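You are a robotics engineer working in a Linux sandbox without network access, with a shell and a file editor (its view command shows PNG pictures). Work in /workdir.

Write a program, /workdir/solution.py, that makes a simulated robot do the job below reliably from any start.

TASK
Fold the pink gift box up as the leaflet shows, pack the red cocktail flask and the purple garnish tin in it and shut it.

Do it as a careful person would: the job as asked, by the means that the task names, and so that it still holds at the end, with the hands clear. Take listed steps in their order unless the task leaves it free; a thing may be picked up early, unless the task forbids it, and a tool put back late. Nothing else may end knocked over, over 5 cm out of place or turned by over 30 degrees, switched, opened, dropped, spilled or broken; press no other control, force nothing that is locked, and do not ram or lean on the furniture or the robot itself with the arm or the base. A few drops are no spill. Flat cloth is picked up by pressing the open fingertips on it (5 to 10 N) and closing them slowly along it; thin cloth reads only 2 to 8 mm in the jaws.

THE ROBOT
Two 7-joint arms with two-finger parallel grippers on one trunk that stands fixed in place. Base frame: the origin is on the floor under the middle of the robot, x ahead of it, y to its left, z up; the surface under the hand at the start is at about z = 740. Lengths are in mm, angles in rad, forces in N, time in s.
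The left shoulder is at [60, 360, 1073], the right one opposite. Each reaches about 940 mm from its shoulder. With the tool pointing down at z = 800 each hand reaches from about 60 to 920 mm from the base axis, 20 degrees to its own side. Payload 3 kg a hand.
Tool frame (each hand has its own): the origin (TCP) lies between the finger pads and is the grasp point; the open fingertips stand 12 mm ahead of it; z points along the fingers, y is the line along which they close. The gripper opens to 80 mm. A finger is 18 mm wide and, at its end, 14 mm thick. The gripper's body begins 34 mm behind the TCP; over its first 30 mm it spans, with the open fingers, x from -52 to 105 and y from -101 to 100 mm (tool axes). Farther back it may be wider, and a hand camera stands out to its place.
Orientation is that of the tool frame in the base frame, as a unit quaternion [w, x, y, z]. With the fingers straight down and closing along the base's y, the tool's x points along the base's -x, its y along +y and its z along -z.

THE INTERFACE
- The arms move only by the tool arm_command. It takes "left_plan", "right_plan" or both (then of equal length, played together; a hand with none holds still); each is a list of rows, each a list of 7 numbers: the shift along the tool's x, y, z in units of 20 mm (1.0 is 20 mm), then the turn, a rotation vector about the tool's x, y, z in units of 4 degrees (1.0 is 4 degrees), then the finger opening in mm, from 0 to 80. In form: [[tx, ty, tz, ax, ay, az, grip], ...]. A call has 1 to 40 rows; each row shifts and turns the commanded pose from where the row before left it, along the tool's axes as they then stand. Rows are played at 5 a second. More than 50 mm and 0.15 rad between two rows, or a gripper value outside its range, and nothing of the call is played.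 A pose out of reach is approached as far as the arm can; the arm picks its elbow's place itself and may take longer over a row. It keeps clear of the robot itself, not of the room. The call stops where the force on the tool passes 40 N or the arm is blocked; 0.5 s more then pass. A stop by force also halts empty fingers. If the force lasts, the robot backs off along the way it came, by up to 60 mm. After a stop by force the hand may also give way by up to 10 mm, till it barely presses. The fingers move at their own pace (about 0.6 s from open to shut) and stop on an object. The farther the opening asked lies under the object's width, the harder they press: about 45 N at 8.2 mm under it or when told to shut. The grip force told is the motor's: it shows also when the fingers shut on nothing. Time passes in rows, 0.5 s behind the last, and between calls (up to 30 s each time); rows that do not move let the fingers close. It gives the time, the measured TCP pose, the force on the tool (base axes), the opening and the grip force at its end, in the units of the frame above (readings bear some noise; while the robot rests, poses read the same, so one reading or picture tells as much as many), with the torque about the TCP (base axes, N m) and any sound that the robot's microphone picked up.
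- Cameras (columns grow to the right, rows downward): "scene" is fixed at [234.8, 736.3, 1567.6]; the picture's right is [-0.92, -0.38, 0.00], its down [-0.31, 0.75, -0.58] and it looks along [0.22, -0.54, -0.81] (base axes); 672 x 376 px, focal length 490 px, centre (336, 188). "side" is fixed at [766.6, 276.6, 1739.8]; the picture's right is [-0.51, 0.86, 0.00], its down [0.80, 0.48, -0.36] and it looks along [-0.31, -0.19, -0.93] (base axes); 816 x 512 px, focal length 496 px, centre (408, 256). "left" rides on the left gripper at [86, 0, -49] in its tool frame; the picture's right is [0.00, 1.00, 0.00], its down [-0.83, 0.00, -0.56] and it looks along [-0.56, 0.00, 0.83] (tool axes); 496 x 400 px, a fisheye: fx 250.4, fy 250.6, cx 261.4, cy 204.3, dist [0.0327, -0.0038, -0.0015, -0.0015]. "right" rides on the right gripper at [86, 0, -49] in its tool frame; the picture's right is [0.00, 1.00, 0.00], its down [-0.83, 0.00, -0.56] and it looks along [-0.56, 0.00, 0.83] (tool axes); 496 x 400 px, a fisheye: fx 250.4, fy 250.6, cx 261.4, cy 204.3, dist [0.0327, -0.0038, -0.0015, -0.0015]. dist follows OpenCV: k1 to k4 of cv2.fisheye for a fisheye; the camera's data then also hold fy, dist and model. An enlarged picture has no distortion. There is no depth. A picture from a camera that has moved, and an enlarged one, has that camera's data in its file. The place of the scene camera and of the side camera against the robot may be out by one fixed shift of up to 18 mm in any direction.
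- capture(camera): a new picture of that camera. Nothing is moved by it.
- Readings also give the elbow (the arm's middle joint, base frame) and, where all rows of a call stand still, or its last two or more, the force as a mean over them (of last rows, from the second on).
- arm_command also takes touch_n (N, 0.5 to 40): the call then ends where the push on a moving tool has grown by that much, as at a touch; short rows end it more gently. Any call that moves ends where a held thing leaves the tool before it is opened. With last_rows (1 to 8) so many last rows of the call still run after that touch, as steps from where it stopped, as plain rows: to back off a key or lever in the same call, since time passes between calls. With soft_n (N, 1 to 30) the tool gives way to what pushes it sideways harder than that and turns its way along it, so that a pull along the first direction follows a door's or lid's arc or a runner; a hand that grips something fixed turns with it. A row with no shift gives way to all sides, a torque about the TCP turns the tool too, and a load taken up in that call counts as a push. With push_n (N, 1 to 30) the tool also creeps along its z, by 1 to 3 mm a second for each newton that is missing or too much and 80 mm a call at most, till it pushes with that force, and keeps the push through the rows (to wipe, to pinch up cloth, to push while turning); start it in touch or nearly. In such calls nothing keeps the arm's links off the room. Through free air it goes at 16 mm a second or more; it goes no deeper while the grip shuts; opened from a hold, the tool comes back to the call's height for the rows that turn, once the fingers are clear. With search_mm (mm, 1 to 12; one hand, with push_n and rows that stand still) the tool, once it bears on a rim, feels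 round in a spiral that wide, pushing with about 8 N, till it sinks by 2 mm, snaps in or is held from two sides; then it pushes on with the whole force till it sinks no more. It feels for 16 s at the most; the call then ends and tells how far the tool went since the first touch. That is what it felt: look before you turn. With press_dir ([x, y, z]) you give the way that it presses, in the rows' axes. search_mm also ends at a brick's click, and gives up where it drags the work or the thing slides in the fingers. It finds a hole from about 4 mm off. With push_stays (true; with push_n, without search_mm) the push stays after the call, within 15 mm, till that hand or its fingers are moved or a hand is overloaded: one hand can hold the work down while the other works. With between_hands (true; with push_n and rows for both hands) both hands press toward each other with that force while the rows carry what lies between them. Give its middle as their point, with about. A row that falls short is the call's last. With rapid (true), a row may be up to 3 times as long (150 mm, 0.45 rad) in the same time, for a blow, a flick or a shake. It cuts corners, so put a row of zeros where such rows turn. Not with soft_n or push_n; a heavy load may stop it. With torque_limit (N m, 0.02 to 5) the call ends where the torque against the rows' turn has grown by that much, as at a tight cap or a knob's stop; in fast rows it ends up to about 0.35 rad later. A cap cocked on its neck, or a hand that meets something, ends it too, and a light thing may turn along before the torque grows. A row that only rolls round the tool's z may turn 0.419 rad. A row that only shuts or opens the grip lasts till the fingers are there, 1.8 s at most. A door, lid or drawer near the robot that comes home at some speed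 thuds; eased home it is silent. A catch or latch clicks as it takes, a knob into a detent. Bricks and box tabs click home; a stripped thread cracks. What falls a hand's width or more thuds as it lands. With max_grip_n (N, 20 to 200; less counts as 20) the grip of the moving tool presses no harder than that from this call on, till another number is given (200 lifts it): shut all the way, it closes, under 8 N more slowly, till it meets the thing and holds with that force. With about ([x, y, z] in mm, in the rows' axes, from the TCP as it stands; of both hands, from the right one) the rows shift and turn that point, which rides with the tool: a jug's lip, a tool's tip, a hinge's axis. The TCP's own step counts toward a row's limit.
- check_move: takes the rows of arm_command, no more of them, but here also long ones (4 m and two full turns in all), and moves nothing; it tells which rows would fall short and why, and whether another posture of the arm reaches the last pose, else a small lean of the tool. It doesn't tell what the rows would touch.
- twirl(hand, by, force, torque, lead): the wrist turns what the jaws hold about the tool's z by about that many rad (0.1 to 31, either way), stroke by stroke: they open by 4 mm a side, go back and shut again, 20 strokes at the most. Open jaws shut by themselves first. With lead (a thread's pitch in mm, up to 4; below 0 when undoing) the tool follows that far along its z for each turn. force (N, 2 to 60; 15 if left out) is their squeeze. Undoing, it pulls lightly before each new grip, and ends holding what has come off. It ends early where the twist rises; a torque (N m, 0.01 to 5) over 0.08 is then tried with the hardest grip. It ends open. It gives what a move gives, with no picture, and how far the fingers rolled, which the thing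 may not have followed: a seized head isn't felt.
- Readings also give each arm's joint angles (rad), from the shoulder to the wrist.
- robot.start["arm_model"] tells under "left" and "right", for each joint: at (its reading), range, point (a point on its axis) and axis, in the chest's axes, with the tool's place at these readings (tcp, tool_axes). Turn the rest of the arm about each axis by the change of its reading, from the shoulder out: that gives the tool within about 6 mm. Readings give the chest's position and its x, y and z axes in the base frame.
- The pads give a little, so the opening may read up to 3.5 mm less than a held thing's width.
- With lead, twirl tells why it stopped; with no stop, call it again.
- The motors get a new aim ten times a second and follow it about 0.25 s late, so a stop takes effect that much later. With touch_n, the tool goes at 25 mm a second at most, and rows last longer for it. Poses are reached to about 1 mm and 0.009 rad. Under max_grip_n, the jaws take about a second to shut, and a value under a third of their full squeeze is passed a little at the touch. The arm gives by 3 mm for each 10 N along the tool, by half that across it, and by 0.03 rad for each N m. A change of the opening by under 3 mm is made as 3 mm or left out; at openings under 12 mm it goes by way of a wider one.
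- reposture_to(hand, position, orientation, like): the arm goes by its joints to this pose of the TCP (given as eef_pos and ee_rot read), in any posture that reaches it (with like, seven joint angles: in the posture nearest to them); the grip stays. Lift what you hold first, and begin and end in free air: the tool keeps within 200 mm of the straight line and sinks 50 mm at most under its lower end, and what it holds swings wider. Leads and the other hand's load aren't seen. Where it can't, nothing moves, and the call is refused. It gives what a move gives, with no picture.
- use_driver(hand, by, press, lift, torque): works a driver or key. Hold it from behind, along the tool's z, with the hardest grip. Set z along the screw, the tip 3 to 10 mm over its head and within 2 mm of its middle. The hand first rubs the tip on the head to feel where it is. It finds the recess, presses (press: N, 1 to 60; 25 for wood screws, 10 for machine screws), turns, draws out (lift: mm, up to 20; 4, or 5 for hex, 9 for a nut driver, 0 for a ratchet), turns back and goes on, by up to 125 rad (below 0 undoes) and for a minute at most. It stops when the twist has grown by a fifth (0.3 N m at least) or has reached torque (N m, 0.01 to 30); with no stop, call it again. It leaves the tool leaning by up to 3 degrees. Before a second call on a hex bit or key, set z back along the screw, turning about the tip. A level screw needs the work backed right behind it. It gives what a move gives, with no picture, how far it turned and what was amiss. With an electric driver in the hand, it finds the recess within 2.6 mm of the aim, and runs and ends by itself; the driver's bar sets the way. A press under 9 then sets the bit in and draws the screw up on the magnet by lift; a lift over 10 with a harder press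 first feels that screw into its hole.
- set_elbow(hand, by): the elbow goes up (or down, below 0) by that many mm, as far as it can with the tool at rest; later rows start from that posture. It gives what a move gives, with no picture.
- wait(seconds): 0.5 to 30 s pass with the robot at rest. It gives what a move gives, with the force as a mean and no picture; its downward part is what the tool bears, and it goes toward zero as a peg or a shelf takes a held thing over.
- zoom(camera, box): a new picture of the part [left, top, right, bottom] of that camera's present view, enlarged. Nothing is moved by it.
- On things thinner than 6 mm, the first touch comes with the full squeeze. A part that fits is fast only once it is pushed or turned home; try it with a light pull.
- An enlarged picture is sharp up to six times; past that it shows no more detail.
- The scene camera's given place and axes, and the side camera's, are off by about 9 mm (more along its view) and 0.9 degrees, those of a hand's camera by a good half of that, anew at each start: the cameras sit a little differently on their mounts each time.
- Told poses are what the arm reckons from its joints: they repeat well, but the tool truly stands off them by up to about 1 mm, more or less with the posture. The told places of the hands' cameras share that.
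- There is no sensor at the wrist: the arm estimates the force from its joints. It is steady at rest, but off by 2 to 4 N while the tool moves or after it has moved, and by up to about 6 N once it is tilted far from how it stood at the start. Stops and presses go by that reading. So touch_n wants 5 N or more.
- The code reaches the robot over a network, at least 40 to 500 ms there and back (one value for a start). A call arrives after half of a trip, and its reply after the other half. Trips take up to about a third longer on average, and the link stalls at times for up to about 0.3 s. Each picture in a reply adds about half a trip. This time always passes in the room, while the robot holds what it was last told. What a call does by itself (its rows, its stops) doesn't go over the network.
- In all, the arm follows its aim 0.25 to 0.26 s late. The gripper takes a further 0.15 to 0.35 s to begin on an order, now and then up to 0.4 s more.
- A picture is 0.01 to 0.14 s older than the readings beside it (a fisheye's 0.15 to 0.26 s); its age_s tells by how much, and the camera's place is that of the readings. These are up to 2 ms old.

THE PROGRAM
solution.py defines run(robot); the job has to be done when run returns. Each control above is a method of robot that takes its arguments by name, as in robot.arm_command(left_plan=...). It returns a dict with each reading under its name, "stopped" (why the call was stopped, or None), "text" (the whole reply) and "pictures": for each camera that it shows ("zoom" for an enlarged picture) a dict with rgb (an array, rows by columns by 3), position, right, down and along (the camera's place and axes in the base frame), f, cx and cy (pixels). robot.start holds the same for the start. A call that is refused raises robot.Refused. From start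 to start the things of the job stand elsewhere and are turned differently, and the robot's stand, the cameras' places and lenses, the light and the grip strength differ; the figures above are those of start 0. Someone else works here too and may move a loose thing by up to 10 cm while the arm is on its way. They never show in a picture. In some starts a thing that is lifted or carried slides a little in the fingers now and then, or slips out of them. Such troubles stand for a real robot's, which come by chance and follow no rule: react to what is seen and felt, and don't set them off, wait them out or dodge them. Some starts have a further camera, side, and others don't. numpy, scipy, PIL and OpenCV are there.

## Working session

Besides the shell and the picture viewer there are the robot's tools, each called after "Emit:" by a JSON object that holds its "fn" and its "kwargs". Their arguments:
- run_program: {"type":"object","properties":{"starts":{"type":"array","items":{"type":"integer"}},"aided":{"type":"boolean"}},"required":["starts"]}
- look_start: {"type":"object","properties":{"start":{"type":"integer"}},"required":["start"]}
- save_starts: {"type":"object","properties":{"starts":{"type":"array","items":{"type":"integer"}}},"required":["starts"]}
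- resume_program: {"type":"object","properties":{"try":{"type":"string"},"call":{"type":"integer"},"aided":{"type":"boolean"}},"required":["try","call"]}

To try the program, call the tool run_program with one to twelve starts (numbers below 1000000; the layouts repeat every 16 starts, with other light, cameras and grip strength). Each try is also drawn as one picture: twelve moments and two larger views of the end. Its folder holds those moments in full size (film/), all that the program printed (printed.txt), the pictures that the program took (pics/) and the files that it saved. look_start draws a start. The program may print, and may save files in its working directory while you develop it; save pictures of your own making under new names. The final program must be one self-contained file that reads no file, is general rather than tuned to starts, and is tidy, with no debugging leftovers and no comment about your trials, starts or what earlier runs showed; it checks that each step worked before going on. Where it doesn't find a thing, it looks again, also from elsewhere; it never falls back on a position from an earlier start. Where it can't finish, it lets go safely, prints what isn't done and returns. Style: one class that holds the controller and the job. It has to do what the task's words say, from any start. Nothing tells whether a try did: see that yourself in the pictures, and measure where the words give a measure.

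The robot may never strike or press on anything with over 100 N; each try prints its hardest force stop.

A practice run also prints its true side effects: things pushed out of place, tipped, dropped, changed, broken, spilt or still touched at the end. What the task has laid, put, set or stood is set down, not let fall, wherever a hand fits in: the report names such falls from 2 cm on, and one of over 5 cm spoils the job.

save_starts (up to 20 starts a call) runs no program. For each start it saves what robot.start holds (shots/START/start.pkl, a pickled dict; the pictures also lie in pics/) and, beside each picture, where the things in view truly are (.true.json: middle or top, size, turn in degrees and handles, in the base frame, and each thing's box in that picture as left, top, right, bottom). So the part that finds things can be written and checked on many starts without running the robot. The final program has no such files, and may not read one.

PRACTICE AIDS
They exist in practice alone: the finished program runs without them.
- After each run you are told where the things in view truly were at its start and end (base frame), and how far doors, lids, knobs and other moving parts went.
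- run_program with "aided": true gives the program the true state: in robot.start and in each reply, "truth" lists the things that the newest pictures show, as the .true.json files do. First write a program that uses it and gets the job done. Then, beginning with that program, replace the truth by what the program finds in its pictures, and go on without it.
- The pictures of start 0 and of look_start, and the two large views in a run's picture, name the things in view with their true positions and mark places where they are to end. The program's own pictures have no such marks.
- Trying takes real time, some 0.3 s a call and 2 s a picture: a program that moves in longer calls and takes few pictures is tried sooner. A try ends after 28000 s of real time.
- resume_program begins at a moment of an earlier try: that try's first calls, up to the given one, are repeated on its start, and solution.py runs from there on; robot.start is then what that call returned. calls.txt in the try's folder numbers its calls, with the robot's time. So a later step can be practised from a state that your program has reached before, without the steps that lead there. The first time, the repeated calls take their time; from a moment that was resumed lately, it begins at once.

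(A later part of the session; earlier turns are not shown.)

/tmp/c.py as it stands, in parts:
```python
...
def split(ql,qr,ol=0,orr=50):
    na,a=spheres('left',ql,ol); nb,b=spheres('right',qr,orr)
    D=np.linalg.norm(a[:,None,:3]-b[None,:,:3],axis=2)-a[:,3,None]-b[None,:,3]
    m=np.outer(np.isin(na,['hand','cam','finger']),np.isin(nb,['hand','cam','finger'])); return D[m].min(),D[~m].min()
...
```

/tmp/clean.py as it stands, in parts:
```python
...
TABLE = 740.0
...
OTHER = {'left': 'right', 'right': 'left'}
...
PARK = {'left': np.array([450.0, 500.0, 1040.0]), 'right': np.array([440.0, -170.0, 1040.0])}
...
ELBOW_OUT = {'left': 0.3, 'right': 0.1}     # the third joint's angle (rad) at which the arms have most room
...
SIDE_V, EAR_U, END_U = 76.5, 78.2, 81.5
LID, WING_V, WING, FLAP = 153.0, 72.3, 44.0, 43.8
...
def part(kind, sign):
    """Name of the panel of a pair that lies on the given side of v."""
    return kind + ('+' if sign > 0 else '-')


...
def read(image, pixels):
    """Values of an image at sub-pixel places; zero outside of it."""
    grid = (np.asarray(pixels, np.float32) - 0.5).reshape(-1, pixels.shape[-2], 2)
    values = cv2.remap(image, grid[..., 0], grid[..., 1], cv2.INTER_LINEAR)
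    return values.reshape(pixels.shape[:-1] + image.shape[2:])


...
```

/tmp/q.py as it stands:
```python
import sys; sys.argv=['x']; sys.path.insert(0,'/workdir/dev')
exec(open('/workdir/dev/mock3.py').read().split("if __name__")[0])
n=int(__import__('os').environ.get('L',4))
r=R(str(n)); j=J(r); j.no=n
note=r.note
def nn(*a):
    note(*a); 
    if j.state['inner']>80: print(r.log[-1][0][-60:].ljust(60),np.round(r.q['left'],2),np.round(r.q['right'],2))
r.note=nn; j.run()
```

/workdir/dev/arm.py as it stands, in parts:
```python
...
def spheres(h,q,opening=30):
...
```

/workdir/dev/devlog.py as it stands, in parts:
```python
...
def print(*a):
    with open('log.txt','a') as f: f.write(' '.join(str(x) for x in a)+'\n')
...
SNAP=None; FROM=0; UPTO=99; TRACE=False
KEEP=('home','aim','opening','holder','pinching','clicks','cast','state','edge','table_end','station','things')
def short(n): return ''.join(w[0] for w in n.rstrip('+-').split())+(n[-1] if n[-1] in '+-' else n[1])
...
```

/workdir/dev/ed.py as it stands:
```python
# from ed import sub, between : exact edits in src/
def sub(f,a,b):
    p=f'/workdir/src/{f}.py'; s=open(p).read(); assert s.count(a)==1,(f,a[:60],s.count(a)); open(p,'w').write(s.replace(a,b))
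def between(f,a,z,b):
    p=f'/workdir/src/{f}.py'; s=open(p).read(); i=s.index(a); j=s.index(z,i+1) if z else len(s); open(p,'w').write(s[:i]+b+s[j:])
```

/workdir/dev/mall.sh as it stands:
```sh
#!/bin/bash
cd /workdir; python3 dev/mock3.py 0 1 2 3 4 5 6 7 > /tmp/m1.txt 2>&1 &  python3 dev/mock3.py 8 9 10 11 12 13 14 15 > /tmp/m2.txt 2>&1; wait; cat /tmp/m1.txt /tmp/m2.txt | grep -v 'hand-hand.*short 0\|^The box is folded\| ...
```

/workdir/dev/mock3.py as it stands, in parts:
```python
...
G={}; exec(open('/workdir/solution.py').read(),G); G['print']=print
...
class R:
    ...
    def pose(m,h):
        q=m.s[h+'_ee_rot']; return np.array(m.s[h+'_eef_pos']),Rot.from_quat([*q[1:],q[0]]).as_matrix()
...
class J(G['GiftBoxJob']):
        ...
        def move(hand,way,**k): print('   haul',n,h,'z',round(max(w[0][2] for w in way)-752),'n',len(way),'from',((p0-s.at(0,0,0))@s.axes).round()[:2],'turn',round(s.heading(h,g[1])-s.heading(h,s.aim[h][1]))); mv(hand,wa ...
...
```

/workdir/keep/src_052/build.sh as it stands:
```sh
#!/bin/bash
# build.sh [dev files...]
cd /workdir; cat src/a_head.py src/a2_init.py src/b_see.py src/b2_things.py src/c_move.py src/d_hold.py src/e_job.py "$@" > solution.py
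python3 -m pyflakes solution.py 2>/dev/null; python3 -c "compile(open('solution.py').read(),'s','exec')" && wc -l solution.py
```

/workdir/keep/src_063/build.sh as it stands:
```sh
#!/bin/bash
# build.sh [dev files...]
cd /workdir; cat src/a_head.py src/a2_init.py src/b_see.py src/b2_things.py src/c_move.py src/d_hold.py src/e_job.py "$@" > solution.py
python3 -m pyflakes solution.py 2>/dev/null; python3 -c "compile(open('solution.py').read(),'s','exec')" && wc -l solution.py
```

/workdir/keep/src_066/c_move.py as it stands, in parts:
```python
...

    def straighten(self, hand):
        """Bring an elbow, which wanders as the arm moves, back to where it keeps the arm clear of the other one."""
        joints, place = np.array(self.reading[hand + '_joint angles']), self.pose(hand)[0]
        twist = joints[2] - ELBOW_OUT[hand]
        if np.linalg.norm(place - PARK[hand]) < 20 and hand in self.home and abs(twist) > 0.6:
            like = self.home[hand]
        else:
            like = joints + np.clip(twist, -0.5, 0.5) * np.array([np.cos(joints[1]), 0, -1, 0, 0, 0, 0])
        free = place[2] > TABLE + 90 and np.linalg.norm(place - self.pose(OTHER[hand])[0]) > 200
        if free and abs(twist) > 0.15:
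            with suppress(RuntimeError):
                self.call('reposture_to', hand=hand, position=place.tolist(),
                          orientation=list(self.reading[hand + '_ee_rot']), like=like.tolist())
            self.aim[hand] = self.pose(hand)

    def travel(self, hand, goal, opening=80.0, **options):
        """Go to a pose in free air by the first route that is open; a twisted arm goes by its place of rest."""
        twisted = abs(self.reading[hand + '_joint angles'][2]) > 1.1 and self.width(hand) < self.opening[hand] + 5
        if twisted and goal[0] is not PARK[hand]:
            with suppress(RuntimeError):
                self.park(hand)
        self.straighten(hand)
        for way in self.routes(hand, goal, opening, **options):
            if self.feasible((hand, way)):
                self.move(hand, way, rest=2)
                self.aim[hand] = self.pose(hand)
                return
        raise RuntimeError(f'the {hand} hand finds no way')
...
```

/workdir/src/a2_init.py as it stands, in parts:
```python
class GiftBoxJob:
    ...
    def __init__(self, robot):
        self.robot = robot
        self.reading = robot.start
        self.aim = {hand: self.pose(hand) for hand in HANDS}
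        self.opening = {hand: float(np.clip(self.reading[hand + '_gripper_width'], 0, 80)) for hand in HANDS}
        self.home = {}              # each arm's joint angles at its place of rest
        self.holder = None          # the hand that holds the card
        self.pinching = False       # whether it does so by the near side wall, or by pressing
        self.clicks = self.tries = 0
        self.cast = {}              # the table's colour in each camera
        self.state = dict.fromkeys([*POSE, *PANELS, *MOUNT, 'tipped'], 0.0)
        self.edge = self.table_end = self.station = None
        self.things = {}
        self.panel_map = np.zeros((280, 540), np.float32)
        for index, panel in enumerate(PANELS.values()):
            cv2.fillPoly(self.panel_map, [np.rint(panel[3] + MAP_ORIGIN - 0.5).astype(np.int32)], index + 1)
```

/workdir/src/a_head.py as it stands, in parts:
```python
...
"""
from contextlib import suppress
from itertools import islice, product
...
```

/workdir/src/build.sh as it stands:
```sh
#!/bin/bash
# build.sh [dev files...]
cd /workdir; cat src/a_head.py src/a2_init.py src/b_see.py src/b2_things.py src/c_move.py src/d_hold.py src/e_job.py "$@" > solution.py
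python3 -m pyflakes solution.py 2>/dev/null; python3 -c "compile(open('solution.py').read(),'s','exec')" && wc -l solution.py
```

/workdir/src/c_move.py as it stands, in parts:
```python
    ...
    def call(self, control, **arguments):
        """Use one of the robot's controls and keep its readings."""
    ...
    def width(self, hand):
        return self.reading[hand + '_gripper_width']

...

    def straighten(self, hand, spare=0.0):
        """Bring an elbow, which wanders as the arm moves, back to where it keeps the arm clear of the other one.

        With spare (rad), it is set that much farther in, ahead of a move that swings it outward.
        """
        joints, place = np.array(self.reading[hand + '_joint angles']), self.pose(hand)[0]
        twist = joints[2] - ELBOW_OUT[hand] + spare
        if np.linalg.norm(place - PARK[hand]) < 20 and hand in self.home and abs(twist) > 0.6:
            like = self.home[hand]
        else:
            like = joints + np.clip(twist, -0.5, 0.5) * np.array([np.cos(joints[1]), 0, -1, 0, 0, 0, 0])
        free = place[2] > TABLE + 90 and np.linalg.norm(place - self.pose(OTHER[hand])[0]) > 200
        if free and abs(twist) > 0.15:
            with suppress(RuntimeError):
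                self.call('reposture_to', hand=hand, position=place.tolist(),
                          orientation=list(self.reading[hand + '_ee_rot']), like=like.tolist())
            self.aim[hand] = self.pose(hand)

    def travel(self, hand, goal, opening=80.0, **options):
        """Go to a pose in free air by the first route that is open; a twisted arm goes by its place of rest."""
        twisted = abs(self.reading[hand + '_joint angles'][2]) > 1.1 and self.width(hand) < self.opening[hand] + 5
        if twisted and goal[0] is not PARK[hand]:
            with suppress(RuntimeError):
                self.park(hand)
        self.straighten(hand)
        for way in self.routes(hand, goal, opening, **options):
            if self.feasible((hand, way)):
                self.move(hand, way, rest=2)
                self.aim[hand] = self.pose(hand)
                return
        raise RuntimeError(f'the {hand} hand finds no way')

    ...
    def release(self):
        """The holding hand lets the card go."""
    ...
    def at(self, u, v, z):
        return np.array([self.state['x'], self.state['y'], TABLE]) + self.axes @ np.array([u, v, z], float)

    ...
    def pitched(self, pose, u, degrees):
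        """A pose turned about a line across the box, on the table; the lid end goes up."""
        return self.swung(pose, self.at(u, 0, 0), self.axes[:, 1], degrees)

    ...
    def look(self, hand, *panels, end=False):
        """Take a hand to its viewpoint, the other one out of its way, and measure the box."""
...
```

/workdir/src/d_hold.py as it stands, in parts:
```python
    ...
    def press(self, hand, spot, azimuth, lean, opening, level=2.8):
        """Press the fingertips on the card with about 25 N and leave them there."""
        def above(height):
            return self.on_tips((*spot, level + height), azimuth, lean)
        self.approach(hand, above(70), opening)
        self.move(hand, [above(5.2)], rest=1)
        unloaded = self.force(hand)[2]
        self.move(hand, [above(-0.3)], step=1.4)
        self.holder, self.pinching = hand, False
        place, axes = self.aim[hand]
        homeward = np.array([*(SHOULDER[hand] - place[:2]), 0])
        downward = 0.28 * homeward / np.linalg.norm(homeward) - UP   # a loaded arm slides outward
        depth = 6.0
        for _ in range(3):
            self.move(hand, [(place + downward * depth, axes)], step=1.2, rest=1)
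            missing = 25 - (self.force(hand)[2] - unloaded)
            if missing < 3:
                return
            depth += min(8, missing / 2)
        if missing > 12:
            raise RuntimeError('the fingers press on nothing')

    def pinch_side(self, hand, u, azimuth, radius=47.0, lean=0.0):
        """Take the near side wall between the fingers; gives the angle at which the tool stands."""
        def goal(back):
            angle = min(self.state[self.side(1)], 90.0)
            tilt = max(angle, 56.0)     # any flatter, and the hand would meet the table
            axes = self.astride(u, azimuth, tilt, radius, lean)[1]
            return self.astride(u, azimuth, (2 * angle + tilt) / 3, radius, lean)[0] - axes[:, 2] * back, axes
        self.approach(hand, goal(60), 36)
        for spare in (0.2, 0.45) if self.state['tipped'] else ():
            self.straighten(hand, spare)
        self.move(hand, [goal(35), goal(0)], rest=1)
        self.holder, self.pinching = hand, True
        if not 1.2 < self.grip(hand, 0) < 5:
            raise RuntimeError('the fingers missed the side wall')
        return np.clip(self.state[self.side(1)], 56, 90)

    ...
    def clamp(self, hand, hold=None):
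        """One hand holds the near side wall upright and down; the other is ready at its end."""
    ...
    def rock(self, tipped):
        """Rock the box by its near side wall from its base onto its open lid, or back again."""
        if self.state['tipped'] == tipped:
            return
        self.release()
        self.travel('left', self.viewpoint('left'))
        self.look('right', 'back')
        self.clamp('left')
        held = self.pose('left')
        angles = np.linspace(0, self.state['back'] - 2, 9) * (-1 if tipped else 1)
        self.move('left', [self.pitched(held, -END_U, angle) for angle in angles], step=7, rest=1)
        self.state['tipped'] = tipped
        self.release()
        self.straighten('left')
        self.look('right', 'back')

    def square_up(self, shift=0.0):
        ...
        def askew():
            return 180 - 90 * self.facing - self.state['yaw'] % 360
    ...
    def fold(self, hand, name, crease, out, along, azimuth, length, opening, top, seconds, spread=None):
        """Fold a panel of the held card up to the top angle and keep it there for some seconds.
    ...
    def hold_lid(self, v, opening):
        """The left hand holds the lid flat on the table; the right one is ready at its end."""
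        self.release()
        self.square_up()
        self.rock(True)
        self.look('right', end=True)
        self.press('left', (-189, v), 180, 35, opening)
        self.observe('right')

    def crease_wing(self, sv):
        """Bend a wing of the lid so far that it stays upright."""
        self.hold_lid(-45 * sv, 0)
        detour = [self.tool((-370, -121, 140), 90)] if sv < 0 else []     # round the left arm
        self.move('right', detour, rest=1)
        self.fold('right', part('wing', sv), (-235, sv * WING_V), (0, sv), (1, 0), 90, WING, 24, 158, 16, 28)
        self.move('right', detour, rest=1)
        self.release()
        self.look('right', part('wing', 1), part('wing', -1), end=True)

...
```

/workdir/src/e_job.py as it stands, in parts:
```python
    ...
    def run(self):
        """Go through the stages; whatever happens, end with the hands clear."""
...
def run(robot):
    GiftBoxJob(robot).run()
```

```bash
cd /workdir && python3 - <<'EOF'
import sys; sys.path.insert(0,'dev')
from ed import *
between('c_move','    def straighten(self','    def travel(self','''    def straighten(self, hand):
        """Bring an elbow, which wanders as the arm moves, to where it keeps the arm clear of the other one."""
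        for _ in range(3):
            joints, place = np.array(self.reading[hand + '_joint angles']), self.pose(hand)[0]
            twist = joints[2] - self.elbows[hand]
            free = place[2] > TABLE + 90 and np.linalg.norm(place - self.pose(OTHER[hand])[0]) > 200
            if abs(twist) < 0.15 or not free:
                return
            like = joints + np.clip(twist, -0.5, 0.5) * np.array([np.cos(joints[1]), 0, -1, 0, 0, 0, 0])
            if np.linalg.norm(place - PARK[hand]) < 20 and abs(twist) > 0.6:
                like = self.home.get(hand, like)
            with suppress(RuntimeError):
                self.call('reposture_to', hand=hand, position=place.tolist(),
                          orientation=list(self.reading[hand + '_ee_rot']), like=like.tolist())
            self.aim[hand] = self.pose(hand)

    @contextmanager
    def elbow_at(self, hand, angle):
        """Keep an elbow farther in or out than usual for a while."""
        self.elbows[hand] = angle
        try:
            yield
        finally:
            self.elbows[hand] = ELBOW_OUT[hand]
        self.straighten(hand)

''')
sub('c_move',"""        twisted = abs(self.reading[hand + '_joint angles'][2]) > 1.1 and self.width(hand) < self.opening[hand] + 5
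        if twisted and goal[0] is not PARK[hand]:
""","""        twisted = abs(self.reading[hand + '_joint angles'][2]) > max(1.1, self.elbows[hand] + 0.5)
        if twisted and self.width(hand) < self.opening[hand] + 5 and goal[0] is not PARK[hand]:
""")
sub('a_head','from contextlib import suppress','from contextlib import contextmanager, suppress')
sub('a2_init',"        self.home = {} ","        self.elbows = dict(ELBOW_OUT)\n        self.home = {} ")
sub('d_hold','''        for spare in (0.2, 0.45) if self.state['tipped'] else ():
            self.straighten(hand, spare)
''','')
between('d_hold',"        self.clamp('left')\n        held = self.pose('left')","        self.look('right', 'back')\n\n    def square_up","""        angles = np.linspace(0, self.state['back'] - 2, 9) * (-1 if tipped else 1)
        with self.elbow_at('left', ELBOW_OUT['left'] if tipped else -0.3):      # setting it down swings the elbow out
            self.clamp('left')
            self.move('left', [self.pitched(self.pose('left'), -END_U, angle) for angle in angles], step=7, rest=1)
            self.state['tipped'] = tipped
            self.release()
""")
sub('d_hold',"""        for _ in range(3):
            if np.all(np.abs(goal - self.at(0, 0, 0)) < [11, 13, 1]) and abs(askew()) < 4:
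                return
""","""        for _ in range(3):
            off = np.abs([*(goal - self.at(0, 0, 0))[:2], askew()]) / [11, 13, 4]
            if off.max() < (2 if self.state['tipped'] else 1):
                return
""")
sub('d_hold',"(-189, v)","(-195, v)")
sub('d_hold',"""        self.fold('right', part('wing', sv), (-235, sv * WING_V), (0, sv), (1, 0), 90, WING, 24, 158, 16, 28)
        self.move('right', detour, rest=1)
""","""        with self.elbow_at('right', 1.4 if sv < 0 else ELBOW_OUT['right']):
            self.fold('right', part('wing', sv), (-235, sv * WING_V), (0, sv), (1, 0), 90, WING, 24, 158, 16, 34)
            self.move('right', detour, rest=1)
""")
EOF
src/build.sh && (python3 dev/mock3.py 0 1 > /tmp/m1.txt 2>&1 &  python3 dev/mock3.py 5 4 > /tmp/m2.txt 2>&1; wait; cat /tmp/m1.txt /tmp/m2.txt | grep -v 'haul\|put'); L=0 python3 /tmp/q.py | cut -c1-190 | grep -n "" | sed -n 48,92p
```

```text
1724 solution.py
The box is folded, packed and shut.
START 0 {'flask': 65, 'tin': -94} calls 538 time 972 [451.  150.3] reposture (60, 8)
  calibration_views                              83 hand-hand      sw[0, 3] short 0 lim 0.0 r7
  raise_near_side/fold                           13 hand-hand      sw[11, -3] short 0 lim 0.46 l4
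  raise_far_side/square_up/pinch_side/approach/travel   14 upper-l6       sw[-6, -7] short 0 lim 0.22 l4
  set_sides/fold                                 18 hand-hand      sw[5, 16] short 0 lim 0.22 l4
  fold_ear                                        5 motor-motor    sw[4, -12] short 0 lim 0.06 l4
  raise_front                                     7 hand-hand      sw[2, 15] short 0 lim 0.14 l4
  crease_wing/fold/prise/travel                   7 motor-motor    sw[15, 33] short 0 lim 0.12 l4
  crease_flap/fold                               16 cam-hand       sw[12, 2] short 0 lim 0.22 r4
  shut_lid/tuck_flap                             19 motor-motor    sw[1, -22] short 0 lim 0.0 r7
The box is folded, packed and shut.
START 1 {'flask': -80, 'tin': 117} calls 531 time 965 [501.  165.3] reposture (54, 7)
  raise_near_side/fold                           13 hand-hand      sw[7, 12] short 0 lim 0.23 l4
  set_sides/fold                                 18 hand-hand      sw[5, 18] short 0 lim 0.38 l4
  fold_ear                                        3 motor-motor    sw[5, -10] short 0 lim 0.14 l4
  raise_front                                     7 hand-hand      sw[1, 16] short 0 lim 0.28 l4
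  crease_wing/fold/prise                          4 motor-motor    sw[18, 35] short 0 lim 0.27 l4
  crease_flap/fold                               16 cam-hand       sw[13, 4] short 0 lim 0.38 r4
  shut_lid/lower_lid/bring_lid_over              29 motor-hand     sw[4, -5] short 0 lim 0.0 r7
The box is folded, packed and shut.
START 5 {'flask': 129, 'tin': 155} calls 498 time 934 [551.  180.3] reposture (46, 6)
  raise_near_side/fold                           14 hand-hand      sw[6, 11] short 0 lim 0.46 l4
  raise_far_side/fold                            17 motor-l6       sw[3, 13] short 0 lim 0.47 l4
  set_sides/fold                                 18 hand-hand      sw[3, 18] short 0 lim 0.5 r6
  fold_ear                                        0 motor-motor    sw[12, -9] short 0 lim 0.27 l4
  raise_front                                     7 hand-hand      sw[2, 13] short 0 lim 0.43 l4
  crease_wing/fold/prise                         -1 motor-motor    sw[18, 34] short 0 lim 0.42 l4
  crease_flap/fold                               16 cam-hand       sw[17, 4] short 0 lim 0.56 r4
  pack                                           12 motor-motor    sw[1, -7] short 0 lim 0.18 r7
  shut_lid/lower_lid/bring_lid_over              34 motor-hand     sw[5, -5] short 0 lim 0.0 r7
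The box is folded, packed and shut.
START 4 {'flask': 115, 'tin': 154} calls 494 time 925 [601.   160.99] reposture (42, 6)
  raise_near_side/fold                           13 hand-hand      sw[4, 11] short 0 lim 0.49 l4
  set_sides/fold                                 18 hand-hand      sw[3, 18] short 0 lim 0.45 r2
  fold_ear                                       -2 motor-motor    sw[12, -8] short 0 lim 0.44 l4
  raise_front                                     7 hand-hand      sw[1, 13] short 0 lim 0.55 r6
  crease_wing/fold/prise                          3 motor-motor    sw[13, 36] short 0 lim 0.54 r2
  crease_flap/fold                               16 cam-hand       sw[12, 5] short 0 lim 0.59 l7
48:crease_wing/fold/prise/travel/arm_command/note               [0.28 0.75 0.49 2.05 1.31 0.18 0.89] [ 0.44  0.37  0.23  2.68 -0.7   0.15  1.4 ]
49:crease_wing/fold/prise/arm_command/note                      [0.28 0.75 0.49 2.05 1.31 0.18 0.89] [ 0.47  0.4   0.18  2.67 -0.73  0.13  1.43]
50:crease_wing/fold/prise/arm_command/note                      [0.28 0.75 0.49 2.05 1.31 0.18 0.89] [ 0.44  0.4   0.21  2.65 -0.71  0.14  1.39]
51:crease_wing/fold/prise/arm_command/note                      [0.28 0.75 0.49 2.05 1.31 0.18 0.89] [ 0.19  0.33  0.43  2.66 -0.68  0.22  1.26]
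52:crease_wing/fold/arm_command/note                            [0.28 0.75 0.49 2.05 1.31 0.18 0.89] [ 0.05  0.38  0.36  2.63 -0.7   0.2   1.08]
53:crease_wing/fold/arm_command/note                            [0.28 0.75 0.49 2.05 1.31 0.18 0.89] [-0.23 -0.03  0.89  2.83  0.07  0.33  0.6 ]
54:crease_wing/arm_command/note                                 [0.28 0.75 0.49 2.05 1.31 0.18 0.89] [-0.23 -0.03  0.89  2.83  0.07  0.33  0.6 ]
55:crease_wing/release/rise/arm_command/note                    [0.33 0.48 0.43 2.17 1.16 0.3  1.16] [-0.23 -0.03  0.89  2.83  0.07  0.33  0.6 ]
56:crease_wing/look/travel/arm_command/note                     [0.33 0.48 0.43 2.17 1.16 0.3  1.16] [-0.1  -0.18  0.47  2.81  0.17  0.5  -0.58]
57:crease_wing/hold_lid/press/approach/travel/arm_command/note  [0.4  0.42 0.49 2.31 1.58 0.22 0.85] [-0.1  -0.18  0.47  2.81  0.17  0.5  -0.58]
58:crease_wing/hold_lid/press/arm_command/note                  [0.42 0.61 0.46 2.19 1.81 0.18 0.54] [-0.1  -0.18  0.47  2.81  0.17  0.5  -0.58]
59:crease_wing/hold_lid/press/arm_command/note                  [0.43 0.63 0.45 2.18 1.83 0.19 0.52] [-0.1  -0.18  0.47  2.81  0.17  0.5  -0.58]
60:crease_wing/hold_lid/press/arm_command/note                  [0.43 0.64 0.44 2.18 1.86 0.19 0.48] [-0.1  -0.18  0.47  2.81  0.17  0.5  -0.58]
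61:crease_wing/arm_command/note                                 [0.43 0.64 0.44 2.18 1.86 0.19 0.48] [-0.16  0.25  0.42  2.29 -0.17  0.63  0.39]
62:crease_wing/fold/prise/travel/straighten/reposture_to/note   [0.43 0.64 0.44 2.18 1.86 0.19 0.48] [-0.53  0.33  0.79  2.28 -0.38  0.66  0.53]
63:crease_wing/fold/prise/travel/straighten/reposture_to/note   [0.43 0.64 0.44 2.18 1.86 0.19 0.48] [-0.75  0.43  1.    2.26 -0.56  0.72  0.66]
64:crease_wing/fold/prise/travel/straighten/reposture_to/note   [0.43 0.64 0.44 2.18 1.86 0.19 0.48] [-0.84  0.51  1.1   2.25 -0.68  0.77  0.73]
65:crease_wing/fold/prise/travel/arm_command/note               [0.43 0.64 0.44 2.18 1.86 0.19 0.48] [-0.27  0.88  0.75  1.95 -0.96  0.72  1.04]
66:crease_wing/fold/prise/arm_command/note                      [0.43 0.64 0.44 2.18 1.86 0.19 0.48] [-0.25  0.9   0.74  1.94 -0.97  0.71  1.05]
67:crease_wing/fold/prise/arm_command/note                      [0.43 0.64 0.44 2.18 1.86 0.19 0.48] [-0.26  0.88  0.74  1.98 -0.98  0.7   1.06]
68:crease_wing/fold/prise/arm_command/note                      [0.43 0.64 0.44 2.18 1.86 0.19 0.48] [-0.31  0.8   0.79  2.06 -0.93  0.69  1.11]
69:crease_wing/fold/arm_command/note                            [0.43 0.64 0.44 2.18 1.86 0.19 0.48] [-0.44  0.68  0.77  2.31 -1.02  0.54  1.15]
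70:crease_wing/fold/arm_command/note                            [0.43 0.64 0.44 2.18 1.86 0.19 0.48] [-0.56  0.6   0.96  2.22 -0.79  0.71  0.96]
71:crease_wing/arm_command/note                                 [0.43 0.64 0.44 2.18 1.86 0.19 0.48] [-0.83  0.5   1.1   2.25 -0.67  0.76  0.73]
72:crease_wing/elbow_at/straighten/reposture_to/note            [0.43 0.64 0.44 2.18 1.86 0.19 0.48] [-0.55  0.33  0.81  2.28 -0.39  0.67  0.54]
73:crease_wing/elbow_at/straighten/reposture_to/note            [0.43 0.64 0.44 2.18 1.86 0.19 0.48] [-0.16  0.25  0.42  2.29 -0.17  0.63  0.39]
74:crease_wing/elbow_at/straighten/reposture_to/note            [0.43 0.64 0.44 2.18 1.86 0.19 0.48] [ 0.12  0.23  0.14  2.29 -0.06  0.63  0.31]
75:crease_wing/release/rise/arm_command/note                    [0.38 0.37 0.52 2.34 1.52 0.22 0.92] [ 0.12  0.23  0.14  2.29 -0.06  0.63  0.31]
76:crease_wing/look/travel/arm_command/note                     [0.38 0.37 0.52 2.34 1.52 0.22 0.92] [ 0.19 -0.17  0.15  2.82  0.05  0.49 -0.49]
77:/hold_lid/press/approach/travel/straighten/reposture_to/note [0.56 0.35 0.32 2.34 1.57 0.29 0.91] [ 0.19 -0.17  0.15  2.82  0.05  0.49 -0.49]
78:crease_flap/hold_lid/press/approach/travel/arm_command/note  [0.5  0.44 0.31 2.24 1.43 0.3  0.97] [ 0.19 -0.17  0.15  2.82  0.05  0.49 -0.49]
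79:crease_flap/hold_lid/press/arm_command/note                  [0.49 0.62 0.33 2.13 1.61 0.26 0.73] [ 0.19 -0.17  0.15  2.82  0.05  0.49 -0.49]
80:crease_flap/hold_lid/press/arm_command/note                  [0.49 0.64 0.33 2.12 1.62 0.26 0.71] [ 0.19 -0.17  0.15  2.82  0.05  0.49 -0.49]
81:crease_flap/hold_lid/press/arm_command/note                  [0.49 0.65 0.33 2.12 1.64 0.26 0.69] [ 0.19 -0.17  0.15  2.82  0.05  0.49 -0.49]
82:crease_flap/fold/prise/travel/arm_command/note               [0.49 0.65 0.33 2.12 1.64 0.26 0.69] [ 0.35  0.39  0.02  2.61 -0.13  0.12 -1.02]
83:crease_flap/fold/prise/arm_command/note                      [0.49 0.65 0.33 2.12 1.64 0.26 0.69] [ 0.36  0.42  0.02  2.6  -0.13  0.1  -1.01]
84:crease_flap/fold/prise/arm_command/note                      [0.49 0.65 0.33 2.12 1.64 0.26 0.69] [ 0.38  0.42  0.02  2.59 -0.13  0.12 -1.  ]
85:crease_flap/fold/prise/arm_command/note                      [0.49 0.65 0.33 2.12 1.64 0.26 0.69] [ 0.33  0.34  0.09  2.58 -0.14  0.22 -1.02]
86:crease_flap/fold/arm_command/note                            [0.49 0.65 0.33 2.12 1.64 0.26 0.69] [ 0.37  0.33  0.1   2.56 -0.13  0.26 -0.98]
87:crease_flap/fold/arm_command/note                            [0.49 0.65 0.33 2.12 1.64 0.26 0.69] [ 0.26  0.11  0.15  2.64 -0.05  0.39 -1.12]
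88:crease_flap/release/rise/arm_command/note                    [0.5  0.4  0.31 2.26 1.39 0.31 1.02] [ 0.26  0.11  0.15  2.64 -0.05  0.39 -1.12]
89:crease_flap/look/travel/arm_command/note                     [0.5  0.4  0.31 2.26 1.39 0.31 1.02] [ 0.12 -0.17  0.22  2.82  0.08  0.49 -0.51]
90:rock/travel/arm_command/note                                 [ 0.39 -0.18 -0.43  2.81 -0.16  0.5  -1.46] [ 0.12 -0.17  0.22  2.82  0.08  0.49 -0.51]
91:rock/look/travel/arm_command/note                            [ 0.39 -0.18 -0.43  2.81 -0.16  0.5  -1.46] [ 0.12 -0.47  0.46  2.67  0.26  0.92  0.38]
92:rock/clamp/pinch_side/approach/travel/arm_command/note       [ 0.61 -0.11  0.11  2.61 -0.24  0.81 -0.68] [ 0.12 -0.47  0.46  2.67  0.26  0.92  0.38]
```

```bash
cd /workdir && python3 - <<'EOF'
import sys; sys.path.insert(0,'dev')
from ed import *
sub('c_move','''        for _ in range(3):
            joints, place =''','''        for _ in range(7):
            joints, place =''')
sub('d_hold',"elbow_at('right', 1.4 if","elbow_at('right', 1.6 if")
EOF
src/build.sh; cat > /tmp/scan.py <<'EOF'
import sys,os,io,contextlib; el,er=map(float,sys.argv[1:3]); lays=sys.argv[3:]; sys.argv=['x']; sys.path.insert(0,'/workdir/dev')
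exec(open('/workdir/dev/mock3.py').read().split("if __name__")[0])
G['ELBOW_OUT'].update(left=el,right=er)
import arm
def clear(ql,qr,ol=30,orr=30):
    na,a=spheres('left',ql,ol); nb,b=spheres('right',qr,orr)
    D=np.linalg.norm(a[:,None,:3]-b[None,:,:3],axis=2)-a[:,3,None]-b[None,:,3]
    D[np.outer(np.isin(na,['hand','cam','finger']),np.isin(nb,['hand','cam','finger']))]+=20
    i,j=np.unravel_index(D.argmin(),D.shape); return D[i,j],na[i],nb[j]
for n in lays:
    r=R(n); j=J(r); j.no=int(n)
    with contextlib.redirect_stdout(io.StringIO()) as o: j.run()
    w={}; lim={}
    for name,c,short,l,sw in r.log:
        top=name.split('/')[0]
        if c[0]<25 and c[0]<w.get(top,(99,))[0]: w[top]=(round(c[0]),c[1][:3]+'-'+c[2][:3],sw)
        if l[0]<.06 and l[1][1]!='7' or short>2: lim[top]=(float(l[0]),l[1],round(short))
    print(el,er,'L',n,[l for l in o.getvalue().split('\n') if l and l[0]!=' ' and 'is folded' not in l],'dev',max(r.dev),' '.join(f'{k}:{v[0]} {v[1]} {v[2]}' for k,v in w.items()),lim or ''); R.dev=[]
EOF
(python3 /tmp/scan.py 0.3 0.1 0 1 5 4 > /tmp/o1 & python3 /tmp/scan.py 0.3 0.35 0 1 5 4 > /tmp/o2; wait; cat /tmp/o1 /tmp/o2)
```

```text
1724 solution.py
0.3 0.1 L 0 [] dev 8 raise_far_side:14 upp-l6 [-6, -7] fold_ear:8 mot-mot [4, -11] crease_wing:16 mot-mot [15, 42] shut_lid:19 mot-mot [1, -22] 
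0.3 0.1 L 1 [] dev 6 fold_ear:3 mot-mot [5, -10] crease_wing:17 mot-mot [18, 52] pack:24 mot-mot [0, -1] 
0.3 0.1 L 5 [] dev 6 raise_far_side:17 mot-l6 [3, 13] fold_ear:0 mot-mot [12, -9] crease_wing:16 mot-mot [18, 59] pack:12 mot-mot [1, -7] 
0.3 0.1 L 4 [] dev 6 raise_far_side:18 mot-l6 [4, 15] fold_ear:-2 mot-mot [12, -8] crease_wing:17 str-han [11, 3] pack:18 mot-mot [4, -5] 
0.3 0.35 L 0 [] dev 8 raise_far_side:14 upp-l6 [-6, 3] fold_ear:11 mot-l7 [-5, 16] crease_wing:0 mot-han [11, -21] 
0.3 0.35 L 1 [] dev 6 raise_near_side:24 han-mot [1, 17] fold_ear:16 mot-l7 [-3, 18] crease_wing:18 mot-mot [18, 53] 
0.3 0.35 L 5 [] dev 6 raise_far_side:17 mot-l6 [3, 19] fold_ear:7 mot-mot [12, -4] crease_wing:17 mot-mot [18, 62] pack:22 mot-mot [1, 2] 
0.3 0.35 L 4 [] dev 5 raise_far_side:18 mot-l6 [4, 21] fold_ear:5 mot-mot [12, -2] crease_wing:17 str-han [11, 8] 
```

```bash
cd /workdir && grep -c leant runs/062*/log.txt | tr '\n' ' '; dev/mall.sh | grep -v 'haul\|put \|short 0 lim 0\.[1-9]' | cut -c1-150; sed -i "s/KEEP=('home',/KEEP=('elbows','home',/" dev/devlog.py; src/build.sh dev/devlog.py; cp /tmp/scan.py dev/scan.py; cp /tmp/q.py dev/q.py
```

```text
runs/062_start64/log.txt:0 runs/062_start65/log.txt:0 runs/062_start66/log.txt:0 runs/062_start67/log.txt:0 runs/062_start68/log.txt:0 runs/062_start69/log.txt:0 runs/062_start70/log.txt:0 runs/062_start71/log.txt:0 START 0 {'flask': 65, 'tin': -94} calls 557 time 1001 [451.  150.3] reposture (79, 8)
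  fold_ear                                        8 motor-motor    sw[4, -11] short 0 lim 0.06 l4
START 1 {'flask': -80, 'tin': 117} calls 540 time 979 [501.  165.3] reposture (63, 6)
START 2 {'flask': 34, 'tin': -55} calls 542 time 984 [501.  165.3] reposture (65, 6)
START 3 {'flask': -95, 'tin': 161} calls 642 time 1075 [551.  180.3] reposture (72, 6)
START 4 {'flask': 115, 'tin': 154} calls 500 time 934 [601.   160.99] reposture (48, 6)
START 5 {'flask': 129, 'tin': 155} calls 508 time 949 [551.  180.3] reposture (56, 6)
START 6 {'flask': -29, 'tin': -40} calls 577 time 1032 [501.  165.3] reposture (75, 6)
START 7 {'flask': 17, 'tin': -24} calls 549 time 986 [601.   160.99] reposture (47, 6)
START 8 {'flask': -34, 'tin': 227} calls 581 time 1020 [501.  165.3] reposture (67, 6)
START 9 {'flask': 82, 'tin': 117} calls 512 time 952 [551.  180.3] reposture (60, 6)
START 10 {'flask': 54, 'tin': 200} calls 510 time 946 [551.  180.3] reposture (58, 6)
START 11 {'flask': 146, 'tin': 148} calls 517 time 957 [501.  165.3] reposture (65, 6)
START 12 {'flask': 237, 'tin': 59} calls 525 time 974 [451.  150.3] reposture (73, 8)
  fold_ear                                        8 motor-motor    sw[4, -11] short 0 lim 0.06 l4
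START 13 {'flask': -13, 'tin': 163} calls 558 time 1014 [451.  150.3] reposture (81, 13)
  fold_ear                                        7 motor-motor    sw[3, -11] short 0 lim 0.06 l4
START 14 {'flask': 132, 'tin': 288} calls 511 time 952 [551.  180.3] reposture (59, 6)
START 15 {'flask': 140, 'tin': 46} calls 548 time 1006 [601.   160.99] reposture (46, 6)
1808 solution.py
```

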